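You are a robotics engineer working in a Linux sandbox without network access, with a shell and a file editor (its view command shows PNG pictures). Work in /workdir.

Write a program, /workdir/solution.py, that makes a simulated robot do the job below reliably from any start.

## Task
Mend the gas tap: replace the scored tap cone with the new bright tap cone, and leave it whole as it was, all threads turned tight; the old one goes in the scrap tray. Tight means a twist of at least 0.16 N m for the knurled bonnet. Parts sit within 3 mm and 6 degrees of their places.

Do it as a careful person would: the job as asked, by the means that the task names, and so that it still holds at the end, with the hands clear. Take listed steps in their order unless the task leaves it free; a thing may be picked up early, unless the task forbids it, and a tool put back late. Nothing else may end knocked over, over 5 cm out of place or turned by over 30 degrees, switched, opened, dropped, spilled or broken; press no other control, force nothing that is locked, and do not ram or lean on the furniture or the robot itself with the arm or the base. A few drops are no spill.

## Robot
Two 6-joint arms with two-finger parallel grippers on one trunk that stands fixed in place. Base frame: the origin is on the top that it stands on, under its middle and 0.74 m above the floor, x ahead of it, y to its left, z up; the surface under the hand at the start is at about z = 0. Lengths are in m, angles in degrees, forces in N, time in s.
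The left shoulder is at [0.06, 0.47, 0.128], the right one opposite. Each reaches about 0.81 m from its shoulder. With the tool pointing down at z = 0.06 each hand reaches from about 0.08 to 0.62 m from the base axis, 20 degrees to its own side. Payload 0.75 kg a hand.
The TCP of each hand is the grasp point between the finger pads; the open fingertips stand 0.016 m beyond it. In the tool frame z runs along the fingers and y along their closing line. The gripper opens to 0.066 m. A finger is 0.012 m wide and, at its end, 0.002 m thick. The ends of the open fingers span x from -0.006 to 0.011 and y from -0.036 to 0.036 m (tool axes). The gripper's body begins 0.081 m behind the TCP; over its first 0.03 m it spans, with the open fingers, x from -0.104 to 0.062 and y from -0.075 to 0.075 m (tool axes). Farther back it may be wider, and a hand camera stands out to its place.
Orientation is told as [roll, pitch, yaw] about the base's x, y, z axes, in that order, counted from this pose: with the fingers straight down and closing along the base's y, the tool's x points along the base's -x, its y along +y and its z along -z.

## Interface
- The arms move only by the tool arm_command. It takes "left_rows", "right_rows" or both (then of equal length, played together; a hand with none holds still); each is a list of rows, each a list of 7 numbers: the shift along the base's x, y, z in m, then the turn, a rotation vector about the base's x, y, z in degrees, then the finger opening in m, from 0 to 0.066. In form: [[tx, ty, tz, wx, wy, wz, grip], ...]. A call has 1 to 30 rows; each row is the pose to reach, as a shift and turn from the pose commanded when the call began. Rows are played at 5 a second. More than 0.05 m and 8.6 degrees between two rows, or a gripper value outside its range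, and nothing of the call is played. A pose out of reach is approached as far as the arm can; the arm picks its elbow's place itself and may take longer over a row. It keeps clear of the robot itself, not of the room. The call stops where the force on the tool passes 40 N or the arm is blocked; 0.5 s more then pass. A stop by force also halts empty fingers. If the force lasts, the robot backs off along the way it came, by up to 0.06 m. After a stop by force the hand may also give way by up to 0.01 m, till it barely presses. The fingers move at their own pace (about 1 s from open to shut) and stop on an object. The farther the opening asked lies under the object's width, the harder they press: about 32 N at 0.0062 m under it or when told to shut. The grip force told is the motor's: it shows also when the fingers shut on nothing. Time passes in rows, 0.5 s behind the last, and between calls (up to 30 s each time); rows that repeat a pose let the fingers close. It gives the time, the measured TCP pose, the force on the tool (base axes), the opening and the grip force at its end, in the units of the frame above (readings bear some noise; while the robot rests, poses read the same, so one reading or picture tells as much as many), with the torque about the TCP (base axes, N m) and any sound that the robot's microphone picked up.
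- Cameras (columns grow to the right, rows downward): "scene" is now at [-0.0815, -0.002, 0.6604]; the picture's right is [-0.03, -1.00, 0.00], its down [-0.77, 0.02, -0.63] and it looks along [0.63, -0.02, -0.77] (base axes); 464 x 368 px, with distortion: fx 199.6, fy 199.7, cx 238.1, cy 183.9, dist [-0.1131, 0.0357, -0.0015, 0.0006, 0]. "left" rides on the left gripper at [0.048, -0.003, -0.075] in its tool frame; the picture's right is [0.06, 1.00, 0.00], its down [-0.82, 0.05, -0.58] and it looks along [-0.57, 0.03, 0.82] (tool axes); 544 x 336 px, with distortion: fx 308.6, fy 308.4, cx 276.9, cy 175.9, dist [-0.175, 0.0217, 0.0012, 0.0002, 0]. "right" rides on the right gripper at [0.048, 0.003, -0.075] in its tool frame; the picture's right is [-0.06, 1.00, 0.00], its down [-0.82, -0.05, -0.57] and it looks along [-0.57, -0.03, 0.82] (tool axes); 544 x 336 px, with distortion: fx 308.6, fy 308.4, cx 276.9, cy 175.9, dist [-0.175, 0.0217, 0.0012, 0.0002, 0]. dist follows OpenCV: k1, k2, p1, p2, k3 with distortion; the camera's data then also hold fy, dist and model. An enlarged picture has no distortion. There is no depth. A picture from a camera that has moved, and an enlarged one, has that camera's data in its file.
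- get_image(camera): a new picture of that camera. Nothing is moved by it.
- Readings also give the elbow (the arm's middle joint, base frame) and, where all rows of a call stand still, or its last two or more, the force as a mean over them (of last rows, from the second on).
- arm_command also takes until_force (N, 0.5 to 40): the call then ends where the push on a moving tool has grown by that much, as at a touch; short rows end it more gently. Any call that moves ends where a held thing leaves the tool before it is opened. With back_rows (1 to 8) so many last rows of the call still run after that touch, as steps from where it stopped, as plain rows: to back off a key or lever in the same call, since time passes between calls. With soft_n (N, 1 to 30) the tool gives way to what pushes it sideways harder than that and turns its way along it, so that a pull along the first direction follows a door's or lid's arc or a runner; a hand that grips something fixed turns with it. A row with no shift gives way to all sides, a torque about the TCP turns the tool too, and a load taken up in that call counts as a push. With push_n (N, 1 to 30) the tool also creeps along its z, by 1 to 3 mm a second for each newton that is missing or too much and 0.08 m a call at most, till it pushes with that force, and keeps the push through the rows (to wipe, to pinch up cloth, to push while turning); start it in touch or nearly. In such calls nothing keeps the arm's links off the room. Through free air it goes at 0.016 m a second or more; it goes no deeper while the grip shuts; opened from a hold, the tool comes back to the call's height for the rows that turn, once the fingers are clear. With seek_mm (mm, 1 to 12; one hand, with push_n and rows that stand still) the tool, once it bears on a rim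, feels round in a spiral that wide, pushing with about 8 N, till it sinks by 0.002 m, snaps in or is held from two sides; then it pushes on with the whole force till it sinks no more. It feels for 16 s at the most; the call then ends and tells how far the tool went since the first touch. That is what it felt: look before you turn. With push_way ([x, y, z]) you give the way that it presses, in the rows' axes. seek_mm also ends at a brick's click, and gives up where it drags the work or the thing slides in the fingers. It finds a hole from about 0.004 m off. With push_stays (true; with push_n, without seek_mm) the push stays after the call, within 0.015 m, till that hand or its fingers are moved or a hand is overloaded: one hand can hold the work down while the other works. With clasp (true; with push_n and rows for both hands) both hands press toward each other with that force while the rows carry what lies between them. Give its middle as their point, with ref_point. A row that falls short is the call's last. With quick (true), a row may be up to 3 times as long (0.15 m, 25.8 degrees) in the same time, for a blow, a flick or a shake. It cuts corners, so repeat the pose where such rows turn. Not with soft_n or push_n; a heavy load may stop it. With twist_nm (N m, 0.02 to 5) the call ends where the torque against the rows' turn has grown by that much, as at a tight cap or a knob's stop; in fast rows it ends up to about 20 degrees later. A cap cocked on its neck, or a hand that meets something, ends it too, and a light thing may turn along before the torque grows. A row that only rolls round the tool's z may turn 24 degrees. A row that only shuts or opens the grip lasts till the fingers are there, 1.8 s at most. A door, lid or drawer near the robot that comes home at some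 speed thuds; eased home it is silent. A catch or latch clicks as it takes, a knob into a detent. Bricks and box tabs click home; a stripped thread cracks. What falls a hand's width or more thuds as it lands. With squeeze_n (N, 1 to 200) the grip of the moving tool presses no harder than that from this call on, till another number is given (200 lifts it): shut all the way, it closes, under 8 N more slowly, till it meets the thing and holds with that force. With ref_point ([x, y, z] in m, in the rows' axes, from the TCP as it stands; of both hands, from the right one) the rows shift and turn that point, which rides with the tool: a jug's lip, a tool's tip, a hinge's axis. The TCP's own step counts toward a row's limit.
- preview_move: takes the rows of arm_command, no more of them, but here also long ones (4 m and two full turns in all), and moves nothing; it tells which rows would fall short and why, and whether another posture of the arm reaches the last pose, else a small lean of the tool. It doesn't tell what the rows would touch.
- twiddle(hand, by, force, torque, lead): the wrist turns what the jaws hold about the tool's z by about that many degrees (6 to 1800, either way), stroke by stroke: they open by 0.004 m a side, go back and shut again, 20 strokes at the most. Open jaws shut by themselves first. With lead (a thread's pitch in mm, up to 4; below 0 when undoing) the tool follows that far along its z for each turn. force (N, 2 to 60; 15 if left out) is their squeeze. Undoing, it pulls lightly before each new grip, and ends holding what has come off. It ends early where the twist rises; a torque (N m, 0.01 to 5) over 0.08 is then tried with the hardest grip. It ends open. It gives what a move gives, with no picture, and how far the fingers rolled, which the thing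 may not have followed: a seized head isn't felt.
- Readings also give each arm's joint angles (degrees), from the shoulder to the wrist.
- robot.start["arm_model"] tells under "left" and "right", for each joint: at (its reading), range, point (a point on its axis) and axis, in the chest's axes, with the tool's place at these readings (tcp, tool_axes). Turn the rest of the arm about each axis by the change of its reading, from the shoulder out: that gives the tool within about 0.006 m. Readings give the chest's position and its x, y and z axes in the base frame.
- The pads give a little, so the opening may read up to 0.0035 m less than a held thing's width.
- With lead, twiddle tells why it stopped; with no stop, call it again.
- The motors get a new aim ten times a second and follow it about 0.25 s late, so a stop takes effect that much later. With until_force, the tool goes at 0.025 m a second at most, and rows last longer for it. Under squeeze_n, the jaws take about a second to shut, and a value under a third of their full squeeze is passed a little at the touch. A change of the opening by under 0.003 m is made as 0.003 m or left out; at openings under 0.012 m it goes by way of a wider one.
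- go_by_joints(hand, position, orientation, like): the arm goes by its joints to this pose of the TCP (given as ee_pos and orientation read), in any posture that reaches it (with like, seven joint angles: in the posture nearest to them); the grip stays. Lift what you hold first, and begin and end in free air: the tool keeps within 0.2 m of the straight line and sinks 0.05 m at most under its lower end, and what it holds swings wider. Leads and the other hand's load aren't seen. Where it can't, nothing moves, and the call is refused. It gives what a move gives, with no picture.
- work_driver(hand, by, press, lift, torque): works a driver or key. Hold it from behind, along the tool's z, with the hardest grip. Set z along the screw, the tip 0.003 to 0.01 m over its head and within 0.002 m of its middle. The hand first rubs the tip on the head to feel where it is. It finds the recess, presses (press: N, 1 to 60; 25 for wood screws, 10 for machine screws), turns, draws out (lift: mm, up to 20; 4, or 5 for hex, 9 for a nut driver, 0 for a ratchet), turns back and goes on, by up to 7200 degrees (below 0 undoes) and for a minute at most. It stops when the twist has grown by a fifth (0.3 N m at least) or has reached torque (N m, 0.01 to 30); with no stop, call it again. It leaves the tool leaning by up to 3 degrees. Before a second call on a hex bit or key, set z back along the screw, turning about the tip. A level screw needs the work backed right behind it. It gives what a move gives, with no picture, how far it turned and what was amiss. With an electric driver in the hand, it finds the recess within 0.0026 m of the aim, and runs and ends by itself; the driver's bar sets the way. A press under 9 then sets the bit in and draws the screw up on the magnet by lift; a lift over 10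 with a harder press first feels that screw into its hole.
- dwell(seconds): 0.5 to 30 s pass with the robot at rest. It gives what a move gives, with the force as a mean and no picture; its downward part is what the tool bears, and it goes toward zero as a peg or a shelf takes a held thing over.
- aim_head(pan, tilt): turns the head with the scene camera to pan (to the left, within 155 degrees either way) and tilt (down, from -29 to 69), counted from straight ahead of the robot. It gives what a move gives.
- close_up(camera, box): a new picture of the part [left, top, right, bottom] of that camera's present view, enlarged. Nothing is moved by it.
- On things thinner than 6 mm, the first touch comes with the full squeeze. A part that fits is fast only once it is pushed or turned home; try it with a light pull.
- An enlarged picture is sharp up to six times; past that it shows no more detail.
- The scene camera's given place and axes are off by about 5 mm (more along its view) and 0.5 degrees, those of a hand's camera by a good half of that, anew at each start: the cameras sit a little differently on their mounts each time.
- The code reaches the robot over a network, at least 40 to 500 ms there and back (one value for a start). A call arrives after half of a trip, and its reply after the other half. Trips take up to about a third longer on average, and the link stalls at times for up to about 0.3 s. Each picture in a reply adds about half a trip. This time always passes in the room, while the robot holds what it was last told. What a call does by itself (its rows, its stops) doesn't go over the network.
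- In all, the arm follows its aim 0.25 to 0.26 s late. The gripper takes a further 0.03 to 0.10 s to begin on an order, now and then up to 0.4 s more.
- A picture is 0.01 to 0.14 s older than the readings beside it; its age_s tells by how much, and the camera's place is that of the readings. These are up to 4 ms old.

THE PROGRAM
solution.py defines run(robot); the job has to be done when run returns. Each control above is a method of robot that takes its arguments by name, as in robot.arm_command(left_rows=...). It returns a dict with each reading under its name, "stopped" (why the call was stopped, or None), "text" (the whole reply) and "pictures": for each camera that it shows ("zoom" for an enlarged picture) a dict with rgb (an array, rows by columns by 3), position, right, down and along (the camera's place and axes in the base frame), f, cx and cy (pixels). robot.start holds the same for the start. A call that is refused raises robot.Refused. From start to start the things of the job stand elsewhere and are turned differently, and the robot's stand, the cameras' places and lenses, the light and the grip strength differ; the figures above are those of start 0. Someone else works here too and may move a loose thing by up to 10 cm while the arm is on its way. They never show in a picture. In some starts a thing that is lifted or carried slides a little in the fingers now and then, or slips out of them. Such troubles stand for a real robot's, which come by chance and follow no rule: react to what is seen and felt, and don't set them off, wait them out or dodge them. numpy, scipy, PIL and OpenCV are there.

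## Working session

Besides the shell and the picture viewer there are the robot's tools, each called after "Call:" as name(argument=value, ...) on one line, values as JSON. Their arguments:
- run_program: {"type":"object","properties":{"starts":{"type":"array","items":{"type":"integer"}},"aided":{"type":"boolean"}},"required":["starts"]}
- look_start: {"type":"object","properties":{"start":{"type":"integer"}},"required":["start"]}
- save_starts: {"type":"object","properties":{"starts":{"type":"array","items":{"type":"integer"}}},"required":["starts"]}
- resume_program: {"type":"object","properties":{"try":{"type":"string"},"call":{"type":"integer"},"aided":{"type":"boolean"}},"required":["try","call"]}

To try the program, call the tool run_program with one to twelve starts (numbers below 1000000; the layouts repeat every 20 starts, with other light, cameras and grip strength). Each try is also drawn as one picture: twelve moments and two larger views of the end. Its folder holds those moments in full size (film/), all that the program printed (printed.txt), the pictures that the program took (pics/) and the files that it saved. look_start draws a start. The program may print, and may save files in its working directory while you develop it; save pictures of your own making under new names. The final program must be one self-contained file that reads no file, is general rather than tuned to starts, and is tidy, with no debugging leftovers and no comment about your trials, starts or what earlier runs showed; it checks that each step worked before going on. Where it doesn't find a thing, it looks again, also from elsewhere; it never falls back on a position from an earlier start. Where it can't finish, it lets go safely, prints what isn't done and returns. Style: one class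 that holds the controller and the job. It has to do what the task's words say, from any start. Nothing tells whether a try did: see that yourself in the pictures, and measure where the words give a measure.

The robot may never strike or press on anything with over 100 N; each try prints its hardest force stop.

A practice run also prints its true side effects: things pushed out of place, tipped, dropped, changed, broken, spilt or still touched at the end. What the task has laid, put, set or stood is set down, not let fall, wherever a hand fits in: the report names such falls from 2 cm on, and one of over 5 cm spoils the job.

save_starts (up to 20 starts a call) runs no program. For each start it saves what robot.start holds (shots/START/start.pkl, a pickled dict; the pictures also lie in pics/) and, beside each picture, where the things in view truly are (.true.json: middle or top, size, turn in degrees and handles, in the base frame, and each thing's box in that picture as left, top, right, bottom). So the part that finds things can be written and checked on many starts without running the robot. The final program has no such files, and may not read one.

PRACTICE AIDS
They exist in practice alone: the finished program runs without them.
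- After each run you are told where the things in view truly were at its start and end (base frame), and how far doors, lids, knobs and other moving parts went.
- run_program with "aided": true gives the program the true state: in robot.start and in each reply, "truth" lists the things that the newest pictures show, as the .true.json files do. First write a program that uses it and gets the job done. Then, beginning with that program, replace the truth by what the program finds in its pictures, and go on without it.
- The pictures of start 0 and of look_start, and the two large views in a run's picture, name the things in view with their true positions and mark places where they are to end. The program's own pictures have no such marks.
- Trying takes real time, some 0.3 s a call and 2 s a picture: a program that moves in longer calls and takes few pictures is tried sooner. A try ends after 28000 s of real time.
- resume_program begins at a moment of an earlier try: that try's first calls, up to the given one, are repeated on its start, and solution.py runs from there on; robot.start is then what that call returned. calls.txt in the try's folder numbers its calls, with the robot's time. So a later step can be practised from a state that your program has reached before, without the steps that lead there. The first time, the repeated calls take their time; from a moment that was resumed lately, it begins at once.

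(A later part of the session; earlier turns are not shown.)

View /workdir/runs/031_start13/film.png

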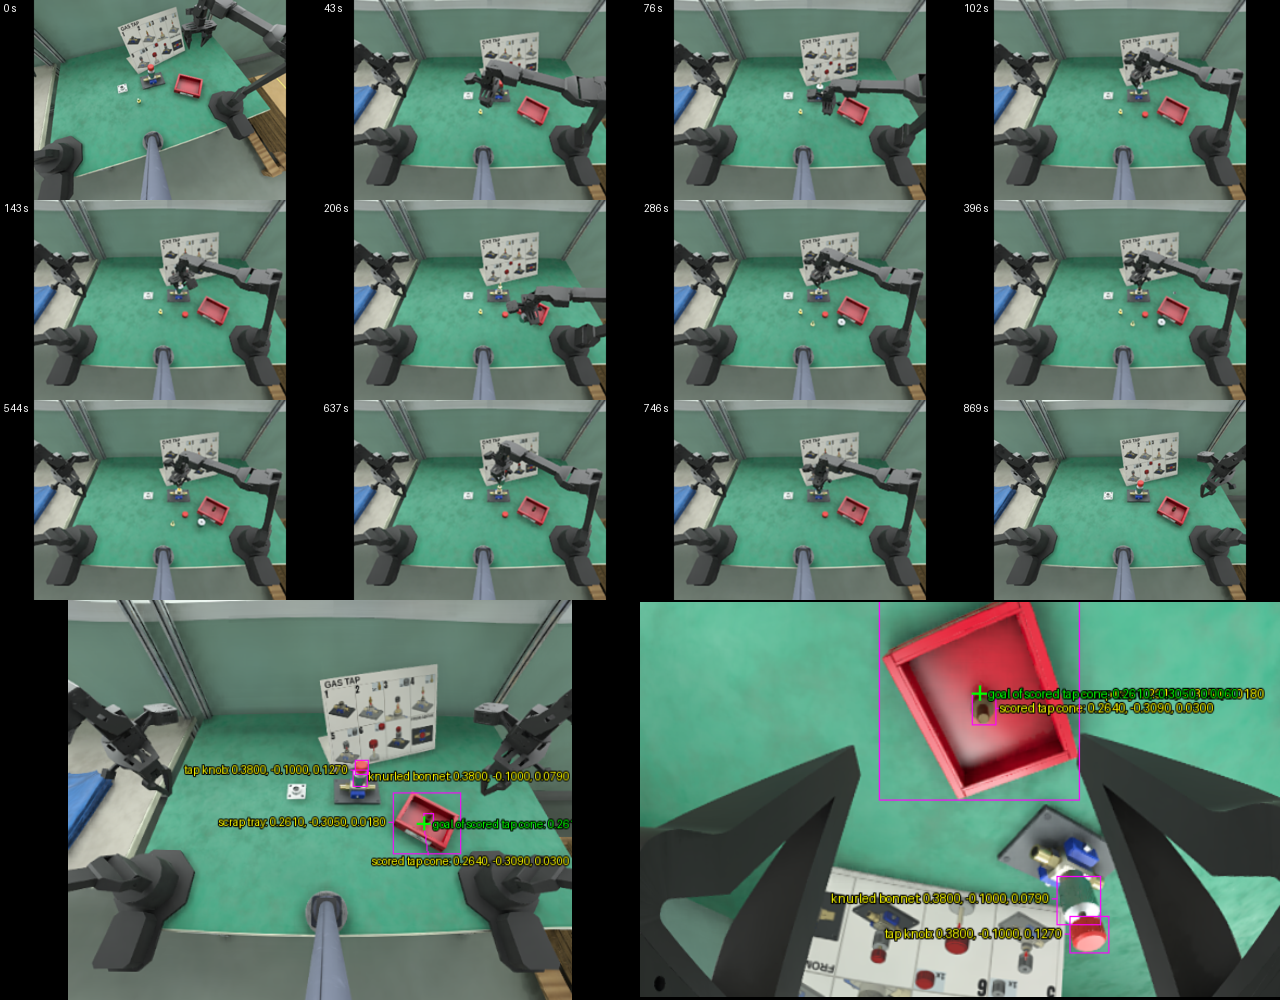

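```bash
cd /workdir && mkdir -p old/v3 && cp src/*.py old/v3/ && wc -l src/*.py && cat src/00_head.py src/10_geom.py
```

```text
   92 src/00_head.py
  322 src/10_geom.py
  202 src/15_part.py
  295 src/20_arm.py
  312 src/30_sight.py
  473 src/40_job.py
 1696 total
"""Mend a gas tap: strip it, change the cone and build it up again."""
import functools
import itertools
import math
from types import SimpleNamespace

import cv2
import numpy as np
from scipy.spatial.transform import Rotation

MM = 1e-3
DEGREE = math.pi / 180
UP = np.array([0.0, 0.0, 1.0])
FLAT = np.array([1.0, 1.0, 0.0])

# ---- the robot

TOOL_DOWN = np.diag([-1.0, 1.0, -1.0])
JOINTS = [0, 1, 3, 4, 5, 6]
OPEN = 0.066
PINCH = np.array([2.0, 0.0, 8.0]) * MM  # where a part lies on the pads, in the tool frame
FINGERTIPS = np.array([(-4.0, 0.0, 16.0), (11.0, 0.0, 16.0)]) * MM
LEANS = np.radians([0, 12, 18, 24, 30, 36])
TIPPING_LEANS = np.radians(np.arange(-52, 66, 4))  # for tipping a fallen part up
TWISTS = np.radians(np.arange(-120, 121, 15))
STRAIGHTEST_ELBOW = 17 * DEGREE
OUT_OF_REACH = "out of reach"

# How far each joint rests from its aim: its sag under weight, and its play through friction.
JOINT_LAG = np.radians([(0, 0.04), (-1.1, 1.1), (-0.25, 0.3), (0, 0), (0, 0.03), (0, 0)])
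JOINT_LAG_SPREAD = np.radians([(0.15, 0.01), (0.5, 0.25), (0.4, 0.03), (0.15, 0), (0.3, 0), (0.15, 0)])
# The least step that is asked of each joint, onward and against its last way.
JOINT_GRAIN = np.radians([0.03, 0.05, 0.05, 0.05, 0.06, 0.2])
JOINT_GRAIN_BACK = np.radians([0.03, 0.15, 0.15, 0.05, 0.06, 0.2])

# Spread of an arm's unknown errors: joint zeros, camera shift, camera turn, place of its foot.
ARM_SPREAD = np.r_[np.radians([1.5, 1.0, 1.0, 3.0, 3.0, 3.0]), [3 * MM, 2.5 * MM, 4 * MM],
                   np.radians([0.3] * 3), [8 * MM] * 2]
# What these leave unexplained in a single view: shift and turn of the tool.
VIEW_SPREAD = np.r_[[0.3 * MM] * 3, np.radians([0.05] * 3)]

# ---- colours

# Colour mixes that grow outward across an edge; ANY takes a change of any kind.
ANY = (0.0, 0.0, 0.0)
BRIGHTER = (0.5, 0.5, 0.5)
GREENER = (-1.0, 2.0, -1.0)
LESS_RED = (-1.0, 1.0, 0.0)

# Ranges of red against green, of blue against green, and of brightness against the mat's.
TINTS = dict(
    mat=((-0.7, -0.14), (-0.4, 0.01), (0.2, 3)),
    red=((0.16, 1), (-0.4, 0.5), (0.15, 9)),
    blue=((-0.8, 0.05), (0.13, 1), (0.15, 9)),
    slate=((-0.14, 0.1), (-0.1, 0.13), (0.15, 1.2)),
    paper=((-0.08, 0.08), (-0.1, 0.08), (0.8, 9)),
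    steel=((-0.15, 0.08), (-0.1, 0.13), (0.4, 9)),
    brass=((-0.12, 0.25), (-0.7, 0.01), (0.55, 9)),
    brown=((-0.08, 0.3), (-0.5, -0.05), (0.2, 1.2)))

# ---- the things

TABLE = np.array([0.33, 0.0, 0.0])  # the middle of what the arms reach
PASSAGE = 12.3 * MM  # height of a cone's cross hole
PLATE = np.array([50.0, 75.0, 8.0]) * MM  # half length, half width, thickness
NECK_TOP = 0.067
# The clamp's jaws and the pipes on the plate, as boxes from the table up with these half sides.
FITTINGS = np.array([(50.0, 30.0, 42.0), (15.0, 64.0, 42.0)]) * MM
TRAY = np.array([80.0, 65.0, 35.0]) * MM  # half length, half width, height
TRAY_FLOOR = 0.006
LEAFLET_SLOPE = 25 * DEGREE
THREAD_LENGTH = 4.5 * MM
THREAD_TURN = 1080 * DEGREE
STROKE = 160 * DEGREE  # the wrist rolls this far either way
TIGHT = 0.33  # N m

# The round parts, in mm from their foot: profile and sharp rims as (radius, height), the bores in
# foot and top, the height at which the pads take them, that of their foot on the tap, and the slants
# in degrees at which they can rest on a table.
CONE = dict(profile=[(7.4, 0), (10.8, 26), (5.4, 26), (5.4, 46.5), (4.5, 48)], rims=[(7.4, 0), (10.8, 26), (4.5, 48)],
            bores=(0, 0), pinch=41, seat=44, rests=(0, 84))
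PARTS = {
    "knob": dict(profile=[(18, 0), (18, 18.8), (15.4, 22)], rims=[(18, 0), (18, 18.8), (15.4, 22)],
                 bores=(5, 0), pinch=13, seat=116, rests=(0, 87, 180), tint="red", shiny=False),
    "bonnet": dict(profile=[(20, 0), (20, 39)], rims=[(20, 0), (20, 39)],
                   bores=(17, 4.6), pinch=20, seat=60, rests=(0, 90, 180), tint="steel", shiny=True),
    "spindle": dict(profile=[(11, 0), (11, 12), (3.9, 12), (3.9, 44), (3, 46)], rims=[(11, 0), (11, 12), (3, 46)],
                    bores=(7, 0), pinch=29, seat=83, rests=(0, 102), tint="brass", shiny=True),
    "spring": dict(profile=[(7.9, 0), (8.4, 1), (8.4, 11), (7.9, 12)], rims=[(8.4, 1), (8.4, 11), (-6.9, 0.5), (-6.9, 11)],
                   bores=(6.9, 6.9), pinch=11, seat=70, rests=(0, 90), tint="steel", shiny=False),
    "old cone": dict(CONE, tint="brown", shiny=False),
    "new cone": dict(CONE, tint="brass", shiny=True)}


# -------------------------------------------------------------------- geometry

def turn(vector):
    """Rotation matrix of a rotation vector in radians."""
    return cv2.Rodrigues(np.asarray(vector, float))[0]


def turn_vector(matrix):
    return Rotation.from_matrix(matrix).as_rotvec()


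def unit(vector):
    vector = np.asarray(vector, float)
    return vector / np.maximum(np.linalg.norm(vector, axis=-1, keepdims=True), 1e-12)


def apart(first, second):
    """Distance over the table."""
    return np.linalg.norm((np.asarray(first) - second)[..., :2], axis=-1)


def grid(*spans, step):
    axes = [np.arange(-round(span / step), round(span / step) + 1) * step for span in spans]
    return np.stack(np.meshgrid(*axes, indexing="ij"), -1).reshape(-1, len(spans))


def circle(count):
    angles = np.arange(count) * 2 * math.pi / count
    return np.c_[np.cos(angles), np.sin(angles), np.zeros(count)]


def frame_of(half, count):
    """Points along the outline of a level rectangle with these half sides."""
    outward = circle(count)
    return outward / np.abs(outward).max(1, keepdims=True) * np.r_[half[:2], 0]


def within(frame, pose):
    """A pose (origin, axes) as it is seen from another."""
    return frame[1].T @ (pose[0] - frame[0]), frame[1].T @ pose[1]


def composed(frame, pose):
    return frame[0] + frame[1] @ pose[0], frame[1] @ pose[1]


def stance(yaw, slant):
    """Axes whose z is slanted from upright toward this yaw."""
    return turn(UP * yaw) @ turn([0.0, slant, 0.0])


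def slant_of(axes):
    return math.acos(np.clip(axes[2, 2], -1, 1))


def yaw_of(vector):
    return math.atan2(vector[1], vector[0])


def wrapped(angle, period=2 * math.pi):
    return (angle + period / 2) % period - period / 2


def tool_axes(yaw, lean=0.0):
    """Fingers down, the camera looking along yaw, the fingertips leaning that way."""
    return stance(yaw, -lean) @ TOOL_DOWN


def signed_slant(axes, yaw):
    """The slant of these axes toward this yaw."""
    return math.atan2(axes[:2, 2] @ (math.cos(yaw), math.sin(yaw)), axes[2, 2])


@functools.cache
def finger_hull(gap):
    """Points on the outside of the fingers, in the tool frame."""
    tips = FINGERTIPS + (0, 2 * MM, 0)
    roots = MM * np.array([(-19, 0, -32), (22, 0, -32), (0, 30, -25), (0, 46, -45)])
    finger = np.concatenate([tips + share * (root - tips) for root in roots for share in (0, 0.2, 0.5, 1)]) + (0, gap / 2, 0)
    return np.concatenate([finger, finger * (1, -1, 1)])


@functools.cache
def body_hull():
    """Points on the outside of the gripper's body, its camera and the wrist, in the tool frame."""
    face = grid(0.08, 0.08, 0, step=0.02) * (1.04, 0.94, 0) + (-0.021, 0, -0.081)
    camera = np.array([(0.066, side, -0.068) for side in (-0.02, 0.02)])
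    wrist = [0.055 * circle(8) - depth * UP for depth in (0.16, 0.2, 0.24)]
    return np.concatenate([face, frame_of((0.083, 0.075), 16) + (-0.021, 0, -0.12), camera, *wrist])


def box_distance(points, centre, axes, half):
    beyond = np.abs((points - centre) @ axes) - half
    return np.linalg.norm(np.maximum(beyond, 0), axis=-1) + np.minimum(beyond.max(-1), 0)


def behind_box(eye, points, low, high):
    way = points - eye
    way = np.where(np.abs(way) < 1e-9, 1e-9, way)
    a, b = (np.asarray(low) - eye) / way, (np.asarray(high) - eye) / way
    enter, leave = np.minimum(a, b).max(1), np.maximum(a, b).min(1)
    return (enter < leave) & (enter < 0.995) & (leave > 0)


# -------------------------------------------------------------------- pictures

def make_view(picture):
    left, _, right = np.linalg.svd(np.column_stack([picture[k] for k in ("right", "down", "along")]))
    image = cv2.GaussianBlur(np.asarray(picture["rgb"], np.float32), (0, 0), 0.8)
    return SimpleNamespace(
        pose=(np.array(picture["position"], float), left @ right),
        focal=np.array([picture["f"], picture.get("fy", picture["f"])], float),
        centre=np.array([picture["cx"], picture["cy"]], float),
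        dist=np.array(picture.get("dist", np.zeros(5)), float),
        image=image, size=np.array(image.shape[1::-1]), clear=np.ones(image.shape[:2], np.float32), tints={})


def project(view, points, pose=None):
    origin, axes = pose or view.pose
    local = (np.asarray(points) - origin) @ axes
    depth = np.maximum(local[..., 2], 1e-3)
    x, y = local[..., 0] / depth, local[..., 1] / depth
    k1, k2, p1, p2, k3 = view.dist
    r2 = np.minimum(x * x + y * y, 2.5)
    gain = 1 + r2 * (k1 + r2 * (k2 + r2 * k3))
    bent = np.stack([x * gain + 2 * p1 * x * y + p2 * (r2 + 2 * x * x),
                     y * gain + p1 * (r2 + 2 * y * y) + 2 * p2 * x * y], -1)
    return view.centre + view.focal * bent


def box_around(view, points, pose):
    """The part of the picture that holds these points, for an enlargement."""
    pixels = project(view, points, pose)
    low = np.clip(pixels.min(0), 0, view.size - 60)
    high = np.clip(pixels.max(0), low + 60, view.size)
    return [int(value) for value in (*low, *high)]


def sample(image, pixels):
    flat = np.float32(pixels).reshape(-1, 2).clip(-9, 9999)
    rows = np.resize(flat, (len(flat) // 1000 + 1, 1000, 2))
    values = cv2.remap(image, rows, None, cv2.INTER_LINEAR, borderMode=cv2.BORDER_CONSTANT)
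    return values.reshape((-1,) + image.shape[2:])[:len(flat)].reshape(pixels.shape[:-1] + image.shape[2:])


def shows(view, pixels):
    """Whether these pixels lie in the picture and are not covered by the fingers."""
    return (sample(view.clear, pixels) > 0.5) & ((pixels >= 3) & (pixels <= view.size - 4)).all(-1)


def cover(view, points, pose=None):
    """Rule out the part of a picture that lies within the hull of these points."""
    origin, axes = pose or view.pose
    if ((points - origin) @ axes[:, 2]).min() > 0.01:
        cv2.fillConvexPoly(view.clear, cv2.convexHull(np.int32(project(view, points, pose))), 0)


def cover_fingers(view, gap):
    corners = MM * np.array([(10, -1.5, 17), (-3, -1.5, 17), (10, 3.5, 17), (-19, 2, -32), (24, 2, -40),
                             (22, 20, -30), (-19, 30, -32), (22, 45, -45)]) + (0, gap / 2, 0)
    for side in (-1, 1):
        cover(view, corners * (1, side, 1), view.in_tool)


def tinted(view, tint):
    """The mask of the uncovered pixels that have this tint."""
    if tint not in view.tints:
        red, green, blue = np.moveaxis(view.image, 2, 0) + 3
        light = (red + green + blue) / 3
        mat = green > 1.35 * red
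        light /= np.median(light[mat]) if mat.mean() > 0.02 else 115
        mask = view.clear.copy()
        for value, (low, high) in zip(((red - green) / (red + green), (blue - green) / (blue + green), light), TINTS[tint]):
            mask *= (value >= low) & (value <= high)
        view.tints[tint] = mask
    return view.tints[tint]


def share_of(view, tint, points):
    """The share of the points [..., n, 3] in sight that have this tint."""
    pixels = project(view, points)
    seen = sample(view.clear, pixels).sum(-1)
    return sample(tinted(view, tint), pixels).sum(-1) / np.maximum(seen, 0.5 * points.shape[-2] + 1e-6)


def match(view, marks, places, yaws=(0.0,)):
    """The best (score, place, yaw) for a pattern of (tint, points) marks."""
    best = 0.0, places[0], yaws[0]
    for yaw in yaws:
        scores = np.prod([share_of(view, tint, places[:, None] + points @ turn(UP * yaw).T) for tint, points in marks], 0)
        if scores.max() > best[0]:
            best = scores.max(), places[scores >= 0.995 * scores.max()].mean(0), yaw
    return best


# -------------------------------------------------------------------- edges
# An edge model is an array [n, 4, 3]: point, tangent, outward direction and colour mix.

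def edge_points(points, tangents, outward, colour):
    return np.stack(np.broadcast_arrays(points, tangents, np.asarray(outward, float), np.asarray(colour, float)), 1)


def edge_line(start, end, outward, colour, count):
    start, end = np.asarray(start, float), np.asarray(end, float)
    share = (np.arange(count)[:, None] + 0.5) / count
    return edge_points(start + share * (end - start), unit(end - start), outward, colour)


def edge_circle(centre, radius, colour, count):
    outward = circle(count)
    return edge_points(np.asarray(centre) + radius * outward, np.cross(UP, outward), outward, colour)


def edge_normals(view, edges, pose):
    pixels = project(view, edges[:, 0], pose)
    along = unit(project(view, edges[:, 0] + 1e-4 * edges[:, 1], pose) - pixels)
    normals = np.c_[-along[:, 1], along[:, 0]]
    outward = project(view, edges[:, 0] + 1e-4 * edges[:, 2], pose) - pixels
    return pixels, normals * np.where((outward * normals).sum(1) < 0, -1, 1)[:, None]


def edge_strength(step, colours):
    """How well colour steps [..., n, 3] agree with the colour mixes [n, 3] of their edges."""
    return np.where(colours.any(-1), (step * colours).sum(-1), np.linalg.norm(step, axis=-1))


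def find_edges(view, pixels, normals, colours, reach):
    """Offsets along the normals to the best edge within reach, and whether there is one."""
    offsets = np.arange(-reach - 1.5, reach + 1.6, 0.5)
    profile = sample(view.image, np.clip(pixels + offsets[:, None, None] * normals, 0, view.size - 1))
    strength = edge_strength(profile[2:] - profile[:-2], colours)
    offsets, middle = offsets[2:-2], strength[1:-1]
    peaks = np.where((middle >= strength[:-2]) & (middle >= strength[2:]), np.maximum(middle, 0), 0)
    best = np.argmax(np.sqrt(peaks) * np.exp(-0.5 * (offsets / reach) ** 2)[:, None], 0)
    column = np.arange(len(pixels))
    before, peak, after = (strength[best + k, column] for k in range(3))
    fine = 0.25 * (before - after) / np.minimum(before - 2 * peak + after, -1e-6)
    return offsets[best] + np.clip(fine, -0.5, 0.5), peaks[best, column] > 2.5


def align(view, edges_at, pose_at, start, information, reaches):
    """Fit a model's edges to a picture.

    For a parameter vector, pose_at gives the camera's pose in the model's frame; edges_at gives
    the edges that show from an eye in that frame. start and information are the prior.
    """
    state = np.array(start, float)
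    for reach in reaches:
        pose = pose_at(state)
        edges = edges_at(pose[0])
        edges = edges[shows(view, project(view, edges[:, 0], pose))]
        if len(edges) < 8:
            return SimpleNamespace(state=state, information=information, support=0.0, count=0)
        pixels, normals = edge_normals(view, edges, pose)
        offsets, found = find_edges(view, pixels, normals, edges[:, 3], reach)
        slopes = np.column_stack([((project(view, edges[:, 0], pose_at(state + step)) - pixels) * normals).sum(1)
                                  for step in 1e-5 * np.eye(len(state))]) / 1e-5
        change = np.zeros(len(state))
        for width in (reach, reach / 2, reach / 3, reach / 4, reach / 4):
            misses = offsets - slopes @ change
            weights = found / (1 + (misses / width) ** 2) ** 2 / max(1.0, reach / 2) ** 2
            total = information + slopes.T @ (weights[:, None] * slopes)
            change = np.linalg.solve(total, slopes.T @ (weights * offsets) + information @ (start - state))
        state = state + change
    good = found & (np.abs(offsets - slopes @ change) < 1.0)
    return SimpleNamespace(state=state, information=total, support=good.mean(), count=int(good.sum()),
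                           pose=pose_at(state), edges=edges, good=good)


def edge_scores(view, edges, pose, shifts, width):
    """For each shift of the model, how much of it lies on edges."""
    _, normals = edge_normals(view, edges, pose)
    pixels = project(view, edges[None, :, 0] + shifts[:, None], pose)
    step = sample(view.image, pixels + width * normals) - sample(view.image, pixels - width * normals)
    return (np.tanh(edge_strength(step, edges[:, 3]) / 40) * shows(view, pixels)).mean(1)


# -------------------------------------------------------------------- models of the things

def finger_edges():
    """Outline of the open fingers in the tool frame."""
    edges = []
    for side in (-1, 1):
        mirror = MM * np.array([1, side, 1])
        edges += [edge_line(mirror * (7.0, 32.6, 16), mirror * (0.1, 32.6, 16), UP, BRIGHTER, 8),
                  edge_line(mirror * (-1.35, 32.6, 16), mirror * (-16.8, 36.5, -31.6), (-1, 0, 0), BRIGHTER, 14),
                  edge_line(mirror * (8.43, 34.6, 16), mirror * (14.76, 46.0, -13.4), (1, 0, 1), BRIGHTER, 14)]
    return np.concatenate(edges)


def plate_edges(eye, stack_top):
    """The edges of the tap's plate that show from this place, in the tap's frame."""
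    edges = []
    for outward in circle(4):
        middle, side = outward * PLATE, np.cross(UP, outward) * PLATE
        middle[2] = 0.0 if (eye - middle) @ outward > 0 else PLATE[2]
        edges.append(edge_line(middle - side, middle + side, outward, GREENER, round(np.linalg.norm(side) / (2 * MM))))
    for x, y in ((1, 1), (1, -1), (-1, 1), (-1, -1)):
        edges.append(edge_circle((41 * MM * x, 66 * MM * y, PLATE[2] + 0.8 * MM), 4.5 * MM, BRIGHTER, 10))
    edges = np.concatenate(edges)
    bodies = [((-0.022, -0.022, 0.03), (0.022, 0.022, stack_top + 0.003))]
    bodies += [(-half * FLAT + (PLATE[2] + MM) * UP, half) for half in FITTINGS]
    return edges[~np.any([behind_box(eye, edges[:, 0], *body) for body in bodies], 0)]


def plate_marks():
    """The tap's grey plate on the mat, with the blue jaws of its clamp."""
    jaws = np.concatenate([grid(0, 0.02, 0, step=0.005) + (0.03 * side, 0, 0.028) for side in (-1, 1)])
    return [("slate", frame_of(PLATE - 0.005, 40) + PLATE * UP), ("mat", frame_of(PLATE + 0.008, 40)), ("blue", jaws)]


def tray_marks():
    rim = frame_of(TRAY - 0.005, 32)
    return [("red", np.concatenate([rim, rim + TRAY * UP])), ("mat", frame_of(TRAY + 0.022, 32) + TRAY * UP / 2)]


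def leaflet_marks():
    """The leaflet's foot, running along y."""
    line = grid(0, 0.2, 0, step=0.02)
    return [("paper", line + (0.015, 0, 0)), ("mat", line - (0.015, 0, 0))]
```

```bash
cd /workdir && cat src/15_part.py src/20_arm.py
```

```text
# -------------------------------------------------------------------- the round parts
# A part's frame has its origin in the part's middle and its z along the axis, toward the top.

def make_part(name, profile, rims, bores, pinch, seat, rests, tint, shiny):
    half = profile[-1][1] / 2 * MM
    profile, pinch = np.array(profile) * MM - (0, half), pinch * MM - half
    return SimpleNamespace(
        name=name, profile=profile, rims=np.array(rims) * MM - (0, half), bores=np.array(bores) * MM, half=half,
        radius=profile[:, 0].max(), pinch=pinch, width=2 * np.interp(pinch, profile[:, 1], profile[:, 0]),
        seat=seat * MM, rests=np.radians(rests), tint=tint, shiny=shiny,
        at="table" if name == "new cone" else "tap", place=None, axes=np.eye(3), seen=name != "new cone", failed=[])


def lies(axes):
    return abs(axes[2, 2]) < 0.7


def stands(axes):
    return axes[2, 2] >= 0.7


def crosswise(axes):
    """Whether a part with these axes in the tool frame is held by its two ends."""
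    return abs(axes[1, 2]) > 0.7


def width_in(part, axes):
    """What the fingers span of a part that has these axes in the tool frame."""
    return 2 * part.half if crosswise(axes) else part.width


def rest_height(part, axes):
    """How far the part's middle lies above its lowest point."""
    slant = slant_of(axes)
    return (part.profile @ (math.sin(slant), -math.cos(slant))).max()


def part_hull(part, pose, margin):
    rings = [(radius + margin) * circle(12) + height * (1 + margin / part.half) * UP for radius, height in part.profile]
    return pose[0] + np.concatenate(rings) @ pose[1].T


def behind_part(part, eye, points):
    """Whether the part hides these points from the eye, all in the part's frame."""
    steps = points[:, None] + unit(eye - points)[:, None] * np.arange(1, 60, 1.5)[:, None] * MM
    heights = part.profile[:, 1] + 1e-7 * np.arange(len(part.profile))
    radius = np.interp(steps[..., 2], heights, part.profile[:, 0], left=0, right=0)
    off_axis = np.hypot(steps[..., 0], steps[..., 1])
    return ((off_axis < radius - 0.15 * MM) & (off_axis > part.bores.min() + 0.15 * MM)).any(1)


def beside(part, eye, edges, distance):
    """Points this far outside of the edges as the eye sees them, and whether they are clear of the part."""
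    sight = unit(eye - edges[:, 0])
    across = unit(np.cross(sight, edges[:, 1]))
    points = edges[:, 0] + distance * across * np.sign((across * edges[:, 2]).sum(1))[:, None]
    return points, ~behind_part(part, eye, points - 0.03 * unit(eye - points))


def rim_edge(radius, height):
    edges = edge_circle((0, 0, height), radius, ANY, 12 + round(abs(radius) / (0.5 * MM)))
    edges[:, 2, 2] = np.sign(height + 5 * MM)
    return edges


def bore_edge(part, eye):
    """The bore in the end that faces the eye."""
    end = int(eye[2] > 0)
    shown = part.bores[end] not in (0, part.bores[1 - end]) and abs(eye[2]) - part.half > 0.2 * np.linalg.norm(eye)
    return rim_edge(part.bores[end], math.copysign(part.half, eye[2]))[:None if shown else 0]


def part_edges(part, eye):
    """The rims and the outline of a part that show from this place, in the part's frame."""
    edges = [rim_edge(*rim) for rim in part.rims]
    toward = unit(eye * FLAT)
    for (low_radius, low), (high_radius, high) in zip(part.profile, part.profile[1:]):
        if high - low < 5 * MM:
            continue
        slope = (high_radius - low_radius) / (high - low)
        cosine = (low_radius + slope * (eye[2] - low)) / max(np.linalg.norm(eye[:2]), 1e-6)
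        if abs(cosine) < 0.95:
            for side in (-1, 1):
                outward = cosine * toward + side * math.sqrt(1 - cosine ** 2) * np.cross(UP, toward)
                edges.append(edge_line(low_radius * outward + low * UP, high_radius * outward + high * UP,
                                       outward, ANY, round((high - low) / (2 * MM))))
    edges = np.concatenate(edges)
    edges = edges[~behind_part(part, eye, edges[:, 0])]
    if part.name in ("knob", "spring"):  # their inner edges are too faint or too many
        edges = edges[beside(part, eye, edges, 0.7 * MM)[1]]
        edges[:, 3] = LESS_RED if part.tint == "red" else ANY
    return np.concatenate([edges, bore_edge(part, eye)])


def part_marks(part, axes, eye):
    """Points in a part's own colour and points around it, for an eye at this offset from its middle."""
    eye, outward = axes.T @ eye, circle(12)
    corners = np.concatenate([[(part.bores[0], -part.half)], part.profile, [(part.bores[1], part.half)]])
    points, normals = [], []
    for start, end in zip(corners, corners[1:]):
        count, way = math.ceil(np.linalg.norm(end - start) / (4 * MM)), unit(end - start)
        for radius, height in start + (np.arange(count)[:, None] + 0.5) / count * (end - start):
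            points.append(radius * outward + height * UP)
            normals.append(way[1] * outward - way[0] * UP)
    points, normals = np.concatenate(points), np.concatenate(normals)
    sight = unit(eye - points)
    facing = (sight * normals).sum(1)
    mirrors_mat = (2 * facing[:, None] * normals - sight) @ axes[2] < 0.2
    points = points[(facing > 0.3) & ~behind_part(part, eye, points) & ~(part.shiny & mirrors_mat)]
    around, clear = beside(part, eye, part_edges(part, eye)[::2], 3 * MM)
    return points @ axes.T, around[clear] @ axes.T


def fit_part(view, part, pose, spread, camera=None, reaches=(10, 6, 4, 3, 2)):
    """Refine a part's pose by its edges; spread tells how free it is to shift and turn along each axis."""
    def moved(state):
        return pose[0] + state[:3], turn(state[3:]) @ pose[1]

    fit = align(view, lambda eye: part_edges(part, eye), lambda state: within(moved(state), camera or view.pose),
                np.zeros(6), np.diag(np.maximum(spread, 1e-5) ** -2.0), reaches)
    fit.place, fit.axes = moved(fit.state)
    return fit


def stances(part, step):
    """The axes of the ways in which a part can rest, its yaw in such steps."""
    return [stance(yaw, slant) for slant in part.rests
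            for yaw in (np.arange(0, 2 * math.pi, step) if math.sin(slant) > 0.5 else [0.0])]


def in_pixels(view, camera, length):
    """A length at the origin as the camera sees it; a pixel at least."""
    return max(1.0, length * view.focal[0] / np.linalg.norm(camera[0]))


def bore_evidence(view, part, pose, ground):
    """From -1 to 1: whether the picture shows the bore that this pose turns toward the camera."""
    camera = within(pose, view.pose)
    edges = bore_edge(part, camera[0])
    if len(edges) == 0:
        through = grid(part.bores.min(), part.bores.min(), 0, step=MM)
        through = through[apart(through, 0) < part.bores.min() - MM]
        through = through[~behind_part(part, camera[0], through) & ~behind_part(part, -camera[0], through)]
        return 2 * share_of(view, ground, pose[0] + through @ pose[1].T) - 1 if len(through) > 10 else 0.0
    shifts = grid(0.4 * MM, 0.4 * MM, 0, step=0.4 * MM)
    return 2 * edge_scores(view, edges, camera, shifts, in_pixels(view, camera, 0.3 * MM)).max() - 1


def colour_score(view, part, places, axes, ground):
    """How well the part's colour, and the ground's around it, show at each of these places."""
    own, around = part_marks(part, axes, view.pose[0] - places.reshape(-1, 3).mean(0))
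    return share_of(view, part.tint, places[..., None, :] + own) * share_of(view, ground, places[..., None, :] + around)


def spot_part(view, part, centre, reach, ground_at):
    """Points of the ground around a centre where something has the part's colour and size."""
    tile, found, chosen = grid(0.015, 0.015, 0, step=0.003), [], []
    tiles = centre * FLAT + grid(reach, reach, 0, step=0.03)
    for foot in tiles[share_of(view, part.tint, tiles[:, None] + tile + part.half * UP) > 0.03]:
        height, ground = ground_at(foot)
        for axes in stances(part, 45 * DEGREE):
            scores = colour_score(view, part, foot + tile + (height + rest_height(part, axes)) * UP, axes, ground)
            found.append((scores.max(), foot + tile[scores >= 0.98 * scores.max()].mean(0)))
    for score, foot in sorted(found, key=lambda entry: -entry[0]):
        if score > 0.15 and len(chosen) < 4 and all(apart(foot, other) > 0.025 for other in chosen):
            chosen.append(foot)
    return chosen


def identify(view, part, foot, ground_at):
    """The fit, with a score, that tells best how the part rests near this point of the ground."""
    height, ground = ground_at(foot)
    shifts, found, fits = grid(0.012, 0.012, 0, step=1.2 * MM), [], []
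    for axes in stances(part, 12 * DEGREE):
        middle = foot + (height + rest_height(part, axes)) * UP
        camera = within((middle, axes), view.pose)
        scores = edge_scores(view, part_edges(part, camera[0]), camera, shifts @ axes, in_pixels(view, camera, 0.8 * MM))
        scores = scores ** 2 * colour_score(view, part, middle + shifts, axes, ground)
        found.append((scores.max(), middle + shifts[scores.argmax()], axes))
    for _, place, axes in sorted(found, key=lambda entry: -entry[0])[:6]:
        fit = fit_part(view, part, (place, axes), (3 * MM, 3 * MM, MM, 0, 0, 0.2 * lies(axes)), reaches=(6, 4, 3, 2))
        evidence = bore_evidence(view, part, (fit.place, fit.axes), ground)
        fit.score = colour_score(view, part, fit.place, fit.axes, ground) * fit.support * (1 + 0.5 * evidence)
        fits.append(fit)
    return max(fits, key=lambda fit: fit.score)


def passage_of(view, part):
    """The yaw of an upright cone's cross hole, where it shows as a dark spot on the taper."""
    spots = grid(54, 3, step=1) * (DEGREE, 0.5 * MM) + (yaw_of(view.pose[0] - part.place), PASSAGE - part.half)

    def light(radius):
        heights = spots[:, 1:] + radius * circle(12)[:, 1]
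        off_axis = np.interp(heights, part.profile[:, 1], part.profile[:, 0])
        yaws = spots[:, :1] + radius * circle(12)[:, 0] / off_axis
        points = np.stack([off_axis * np.cos(yaws), off_axis * np.sin(yaws), heights], -1)
        return sample(view.image, project(view, part.place + points)).sum(-1) + 1

    contrast = 1 - (light(0.6 * MM) + light(1.2 * MM)).mean(1) / 2 / np.percentile(light(3.5 * MM), 30, axis=1)
    return spots[contrast > 0.85 * contrast.max(), 0].mean() if contrast.max() > 0.3 else None


class TapRepair:
    """The controller of both arms and the job."""

    def __init__(self, robot):
        self.robot = robot
        self.reading = robot.start
        self.heard = ""
        self.arms = [self.make_arm(side) for side in ("left", "right")]
        self.parts = {name: make_part(name, **shape) for name, shape in PARTS.items()}
        self.head = make_view(robot.start["pictures"]["scene"])
        self.main = self.tap = self.tray = self.leaflet = self.free = None

    # ---------------------------------------------------------------- kinematics

    def make_arm(self, side):
        model = self.robot.start["arm_model"][side]
        chest = np.array(self.reading["chest position"])
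        chest_axes = np.array(self.reading["chest axes"]).T

        def rows(key):
            return np.array([model[key][k] for k in JOINTS], float)

        arm = SimpleNamespace(
            side=side, zero=np.radians(rows("at")), limits=np.radians(rows("range")),
            points=chest + rows("point") @ chest_axes.T, axes=unit(rows("axis") @ chest_axes.T),
            tcp=chest + chest_axes @ model["tcp"],
            tool=Rotation.from_matrix(chest_axes @ np.array(model["tool_axes"]).T).as_matrix(),
            errors=np.zeros(len(ARM_SPREAD)), certainty=np.diag(ARM_SPREAD ** -2.0), calibrated=False,
            aim=None, way=np.zeros(6), lag=JOINT_LAG.copy(), lag_spread=JOINT_LAG_SPREAD[:, :, None] ** 2 * np.eye(2),
            lens=make_view(self.robot.start["pictures"][side]), grip=OPEN, width=0.0, held=None, parked=False, axis_seen=[])
        pose = self.read_pose(arm)
        arm.shoulder, arm.sense = arm.points[1], -np.sign(arm.axes[5] @ arm.tool[:, 2])
        arm.mount = within(pose, arm.lens.pose)
        arm.limits[2, 0] = arm.zero[2] - self.elbow_bend(arm, arm.tcp, arm.tool) + 2 * DEGREE
        arm.yaw, arm.lean = yaw_of(-pose[1][:, 0]), 0.0
        return arm

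    def forward(self, arm, joints):
        """Place, axes and Jacobian of the tool at these joint angles."""
        rotation, shift, axes, points = np.eye(3), np.zeros(3), [], []
        for axis, point, angle in zip(arm.axes, arm.points, joints - arm.zero):
            axes.append(rotation @ axis)
            points.append(rotation @ point + shift)
            step = turn(axis * angle)
            shift = shift + rotation @ (point - step @ point)
            rotation = rotation @ step
        place = rotation @ arm.tcp + shift
        return place, rotation @ arm.tool, np.vstack([np.cross(axes, place - points).T, np.transpose(axes)])

    def inverse(self, arm, place, axes, joints):
        """Joint angles for a tool pose, near the given ones, and by how much they miss it."""
        for _ in range(40):
            now, now_axes, jacobian = self.forward(arm, joints)
            miss = np.r_[place - now, turn_vector(axes @ now_axes.T)]
            if np.abs(miss).max() < 1e-6:
                break
            step = np.linalg.solve(jacobian.T @ jacobian + 1e-6 * np.eye(6), jacobian.T @ miss)
            joints = np.clip(joints + step * min(1.0, 0.3 / np.abs(step).max()), *arm.limits.T)
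        return joints, np.linalg.norm(miss)

    def elbow_bend(self, arm, place, axes):
        """How far the elbow is from straight at this pose of the tool; 0 where it is out of reach."""
        upper, fore, hand = np.linalg.norm(np.diff([*arm.points[[1, 2, 4]], arm.tcp], axis=0), axis=1)
        span = np.linalg.norm(place - np.r_[arm.errors[12:], 0.0] - hand * axes[:, 2] - arm.shoulder)
        return math.acos(np.clip((span ** 2 - upper ** 2 - fore ** 2) / (2 * upper * fore), -1, 1))

    def within_reach(self, arm, place, axes):
        """This place, drawn toward the shoulder as far as the elbow needs."""
        for _ in range(200):
            if self.elbow_bend(arm, place, axes) > STRAIGHTEST_ELBOW:
                break
            place = place + MM * unit((arm.shoulder - place) * FLAT)
        return place

    def bearing(self, arm, place):
        """The yaw at which the wrist is not rolled."""
        return yaw_of(place - arm.shoulder)

    def read_pose(self, arm):
        axes = Rotation.from_euler("xyz", self.reading[arm.side + "_orientation"], degrees=True).as_matrix()
        return np.array(self.reading[arm.side + "_ee_pos"]), axes @ TOOL_DOWN

    def joints(self, arm):
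        """The joint readings, sharpened by the reading of the pose."""
        told = np.radians(np.array(self.reading[arm.side + "_joint angles"])[JOINTS])
        return self.inverse(arm, *self.read_pose(arm), told)[0]

    def true_pose(self, arm, joints=None, errors=None):
        errors = arm.errors if errors is None else errors
        place, axes, _ = self.forward(arm, (self.joints(arm) if joints is None else joints) + errors[:6])
        return place + np.r_[errors[12:], 0.0], axes

    def tcp(self, arm):
        return self.true_pose(arm)[0]

    def joints_for(self, arm, place, axes, near):
        joints, miss = self.inverse(arm, place - np.r_[arm.errors[12:], 0.0], axes, near + arm.errors[:6])
        return joints - arm.errors[:6], miss

    def can_be_at(self, arm, *stations):
        """Whether the arm takes up these (place, yaw, lean) stations with some way left in each joint."""
        if any(self.elbow_bend(arm, place, tool_axes(*angles)) < STRAIGHTEST_ELBOW for place, *angles in stations):
            return False
        place, yaw, _ = stations[0]
        joints = arm.zero.copy()
        joints[0] += arm.axes[0, 2] * (self.bearing(arm, place) - self.bearing(arm, arm.tcp))
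        joints[5] = arm.sense * (yaw - self.bearing(arm, place))
        for place, *angles in stations:
            joints, miss = self.joints_for(arm, place, tool_axes(*angles), joints)
            if miss > MM or joints[4] < 20 * DEGREE or np.abs(joints[:, None] - arm.limits).min() < 4 * DEGREE:
                return False
        return True

    def home(self, arm):
        return arm.shoulder * (1, 0.76, 0) + (0.16, 0, 0.26)

    # ---------------------------------------------------------------- moving

    def call(self, control, **arguments):
        reply = getattr(self.robot, control)(**arguments)
        self.heard += str(reply.get("heard") or "")
        if "left_ee_pos" in reply:
            self.reading = reply
        return reply

    def force(self, arm):
        return np.array(self.reading[arm.side + "_wrist_force"])

    def gap(self, arm):
        return self.reading[arm.side + "_finger_gap"]

    def take_aim(self, arm):
        """Command the pose that is read, so that the commanded pose is known."""
        arm.aim, arm.way = self.joints(arm), np.zeros(6)
        self.call("go_by_joints", hand=arm.side, position=self.reading[arm.side + "_ee_pos"],
                  orientation=self.reading[arm.side + "_orientation"], like=self.reading[arm.side + "_joint angles"])

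    def play_aims(self, arm, aims, **options):
        """Play these joint aims as rows, splitting steps that are too long for one."""
        steps = []
        for before, aim in zip([arm.aim] + aims, aims):
            shift, swing = within(self.forward(arm, before), self.forward(arm, aim))
            longest = 21 if np.array_equal(before[:5], aim[:5]) else 8
            count = 1 + int(max(np.linalg.norm(shift) / 0.045, np.linalg.norm(turn_vector(swing)) / DEGREE / longest))
            steps += [before + (aim - before) * (k + 1) / count for k in range(count)]
        for first in range(0, len(steps), 30):
            place, axes, _ = self.forward(arm, arm.aim)
            rows = []
            for arm.aim in steps[first:first + 30]:
                row, row_axes, _ = self.forward(arm, arm.aim)
                rows.append(np.r_[row - place, turn_vector(row_axes @ axes.T) / DEGREE, arm.grip].tolist())
            stopped = self.call("arm_command", **{arm.side + "_rows": rows}, **options)["stopped"]
            if stopped or "push_n" in options:
                self.take_aim(arm)
            if stopped:
                return stopped
        return None

    def follow(self, arm, path):
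        """Go through these joint angles, aiming ahead of each joint by what friction holds it back."""
        joints, aim, moved, aims = self.joints(arm), arm.aim, np.zeros(6, bool), []
        loaded = abs(self.force(arm)[2]) > 9
        for goal in path:
            way = np.sign(goal - joints)
            moves = np.abs(goal - joints) > np.where(way == -arm.way, JOINT_GRAIN_BACK, JOINT_GRAIN)
            arm.way, moved = np.where(moves, way, arm.way), moved | moves
            joints = np.where(moves, goal, joints)
            aim = np.where(moves, goal + arm.lag[:, 0] + way * arm.lag[:, 1], aim)
            aims.append(aim)
        stopped = self.play_aims(arm, aims)
        if not (stopped or loaded or abs(self.force(arm)[2]) > 9):
            self.learn_lag(arm, moved)
        return stopped

    def learn_lag(self, arm, moved):
        """Filter each moved joint's sag and play from how far it stayed behind its aim."""
        lags = arm.aim - self.joints(arm)
        for joint in np.flatnonzero(moved):
            slope = np.array([1.0, arm.way[joint]])
            spread = arm.lag_spread[joint] + np.diag(np.radians([0.13, 0.01 * (joint == 1)]) ** 2)
            gain = spread @ slope / (slope @ spread @ slope + np.radians(0.15) ** 2)
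            arm.lag[joint] += gain * np.clip(lags[joint] - slope @ arm.lag[joint], -0.012, 0.012)
            arm.lag_spread[joint] = spread - np.outer(gain, slope @ spread)
        arm.lag = np.clip(arm.lag, JOINT_LAG - 3 * JOINT_LAG_SPREAD, JOINT_LAG + 3 * JOINT_LAG_SPREAD)

    def poses_along(self, arm, stations):
        """Tool poses on straight lines through these (place, yaw, lean) stations."""
        now, poses = np.r_[self.tcp(arm), arm.yaw, arm.lean], []
        for station in stations:
            goal = np.r_[station]
            count = 1 + int(max(np.linalg.norm((goal - now)[:3]) / 0.02, np.linalg.norm((goal - now)[3:]) / 0.1))
            for step in np.linspace(now, goal, count + 1)[1:]:
                axes = tool_axes(*step[3:])
                poses.append((self.within_reach(arm, step[:3], axes), axes))
            now = goal
        return poses

    def move(self, arm, *stations):
        """Go through these stations; tells why not, where that fails."""
        path = [self.joints(arm)]
        for pose in self.poses_along(arm, stations):
            joints, miss = self.joints_for(arm, *pose, path[-1])
            if miss > 5 * MM or np.abs(joints - path[-1]).max() > 0.6:
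                return OUT_OF_REACH
            path.append(joints)
        stopped = self.follow(arm, path[1:])
        arm.yaw, arm.lean, arm.parked = *stations[-1][1:], False
        if stopped:
            place, axes = self.true_pose(arm)
            arm.yaw = self.bearing(arm, place) + wrapped(yaw_of(axes[:, 1]) - math.pi / 2 - self.bearing(arm, place))
            arm.lean = -signed_slant(-axes, arm.yaw)
        return stopped

    def slide(self, arm, place, step=5 * MM, most=13):
        """Go straight up or down to a place in short steps, steering out what friction leaves."""
        way = np.sign(place[2] - self.tcp(arm)[2])
        for _ in range(60):
            height = self.tcp(arm)[2]
            left = way * (place[2] - height)
            if left < 1.2 * MM:
                return None
            stride = min(step, max(left / 2, min(left, 2.5 * MM)))
            stopped = self.move(arm, (np.r_[place[:2], height + way * stride], arm.yaw, arm.lean))
            if stopped or way * self.force(arm)[2] < -most:
                return stopped or "blocked"
        return "blocked"

    def settle(self, arm, place):
        """Correct the tool's place till it is right, and leave it at rest there."""
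        for _ in range(6):
            miss = place - self.tcp(arm)
            if apart(miss, 0) < MM and abs(miss[2]) < 2 * MM:
                break
            self.move(arm, (place, arm.yaw, arm.lean))
        self.relax(arm)

    def relax(self, arm):
        """Aim into the middle of the friction's play, so that the tool stays where it is."""
        arm.way = np.zeros(6)
        return self.play_aims(arm, [self.joints(arm) + arm.lag[:, 0]])

    def press(self, arm, force, rows=5, **options):
        return self.play_aims(arm, [arm.aim] * rows, push_n=force, push_way=[0, 0, -1], **options)

    def wrist(self, arm):
        """The aim of the last joint; seen from above, counterclockwise is positive."""
        return arm.sense * arm.aim[5]

    def roll(self, arm, angle, step=20 * DEGREE, **options):
        """Turn the last joint alone to this angle, by less than half a turn in a call."""
        for left in range(1 + int(abs(angle - self.wrist(arm)) / (165 * DEGREE)), 0, -1):
            before, change = self.joints(arm)[5], np.eye(6)[5] * arm.sense * (angle - self.wrist(arm)) / left
            count = 1 + int(abs(change[5]) / step)
            stopped = self.play_aims(arm, [arm.aim + change * (k + 1) / count for k in range(count)], **options)
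            arm.yaw += arm.sense * (self.joints(arm)[5] - before)
            if stopped:
                return stopped
        return None

    def set_grip(self, arm, opening, **options):
        arm.grip = min(opening, OPEN)
        return self.play_aims(arm, [arm.aim] * 2, **options)

    def travel_height(self, lean, held=None):
        """The height of the TCP at which the hand, and the part that it may hold, clear the tap."""
        hull = np.concatenate([FINGERTIPS, body_hull()] + ([part_hull(held, held.in_tool, 0)] if held else []))
        return self.stack_top() + 0.014 + max(0.022, -(hull @ tool_axes(0, lean)[2]).min())

    def travel(self, arm, place, yaw, lean):
        """Go up, over and down to a station, with the other arm out of the way."""
        for other in self.arms:
            if other is not arm:
                self.park(other)
        return self.move_over(arm, place, yaw, lean)

    def move_over(self, arm, place, yaw, lean):
        """Take the straight way; where that is barred, the way by a place in front of the shoulder."""
        now = self.tcp(arm)
        height = max(self.travel_height(angle, arm.held) for angle in (arm.lean, lean, 0))
        start, end = (np.r_[point[:2], max(point[2], height)] for point in (now, place))
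        hub = arm.shoulder * FLAT + 0.33 * unit(((now + place) / 2 - arm.shoulder) * FLAT + (0.1, 0, 0)) + height * UP
        for detour in ([], [(hub, arm.yaw, 0.0), (hub, yaw, 0.0)]):
            route = [(start, arm.yaw, arm.lean), *detour, (end, yaw, lean)]
            if detour or min(self.room(pose, self.walls()) for pose in self.poses_along(arm, route)) > 0.004:
                stopped = self.move(arm, *route, (place, yaw, lean))
                if stopped != OUT_OF_REACH:
                    return stopped
        return OUT_OF_REACH

    def park(self, arm):
        for _ in range(2):
            if not arm.parked:
                arm.parked = not self.move_over(arm, self.home(arm), self.bearing(arm, self.home(arm)), 0.0)
```

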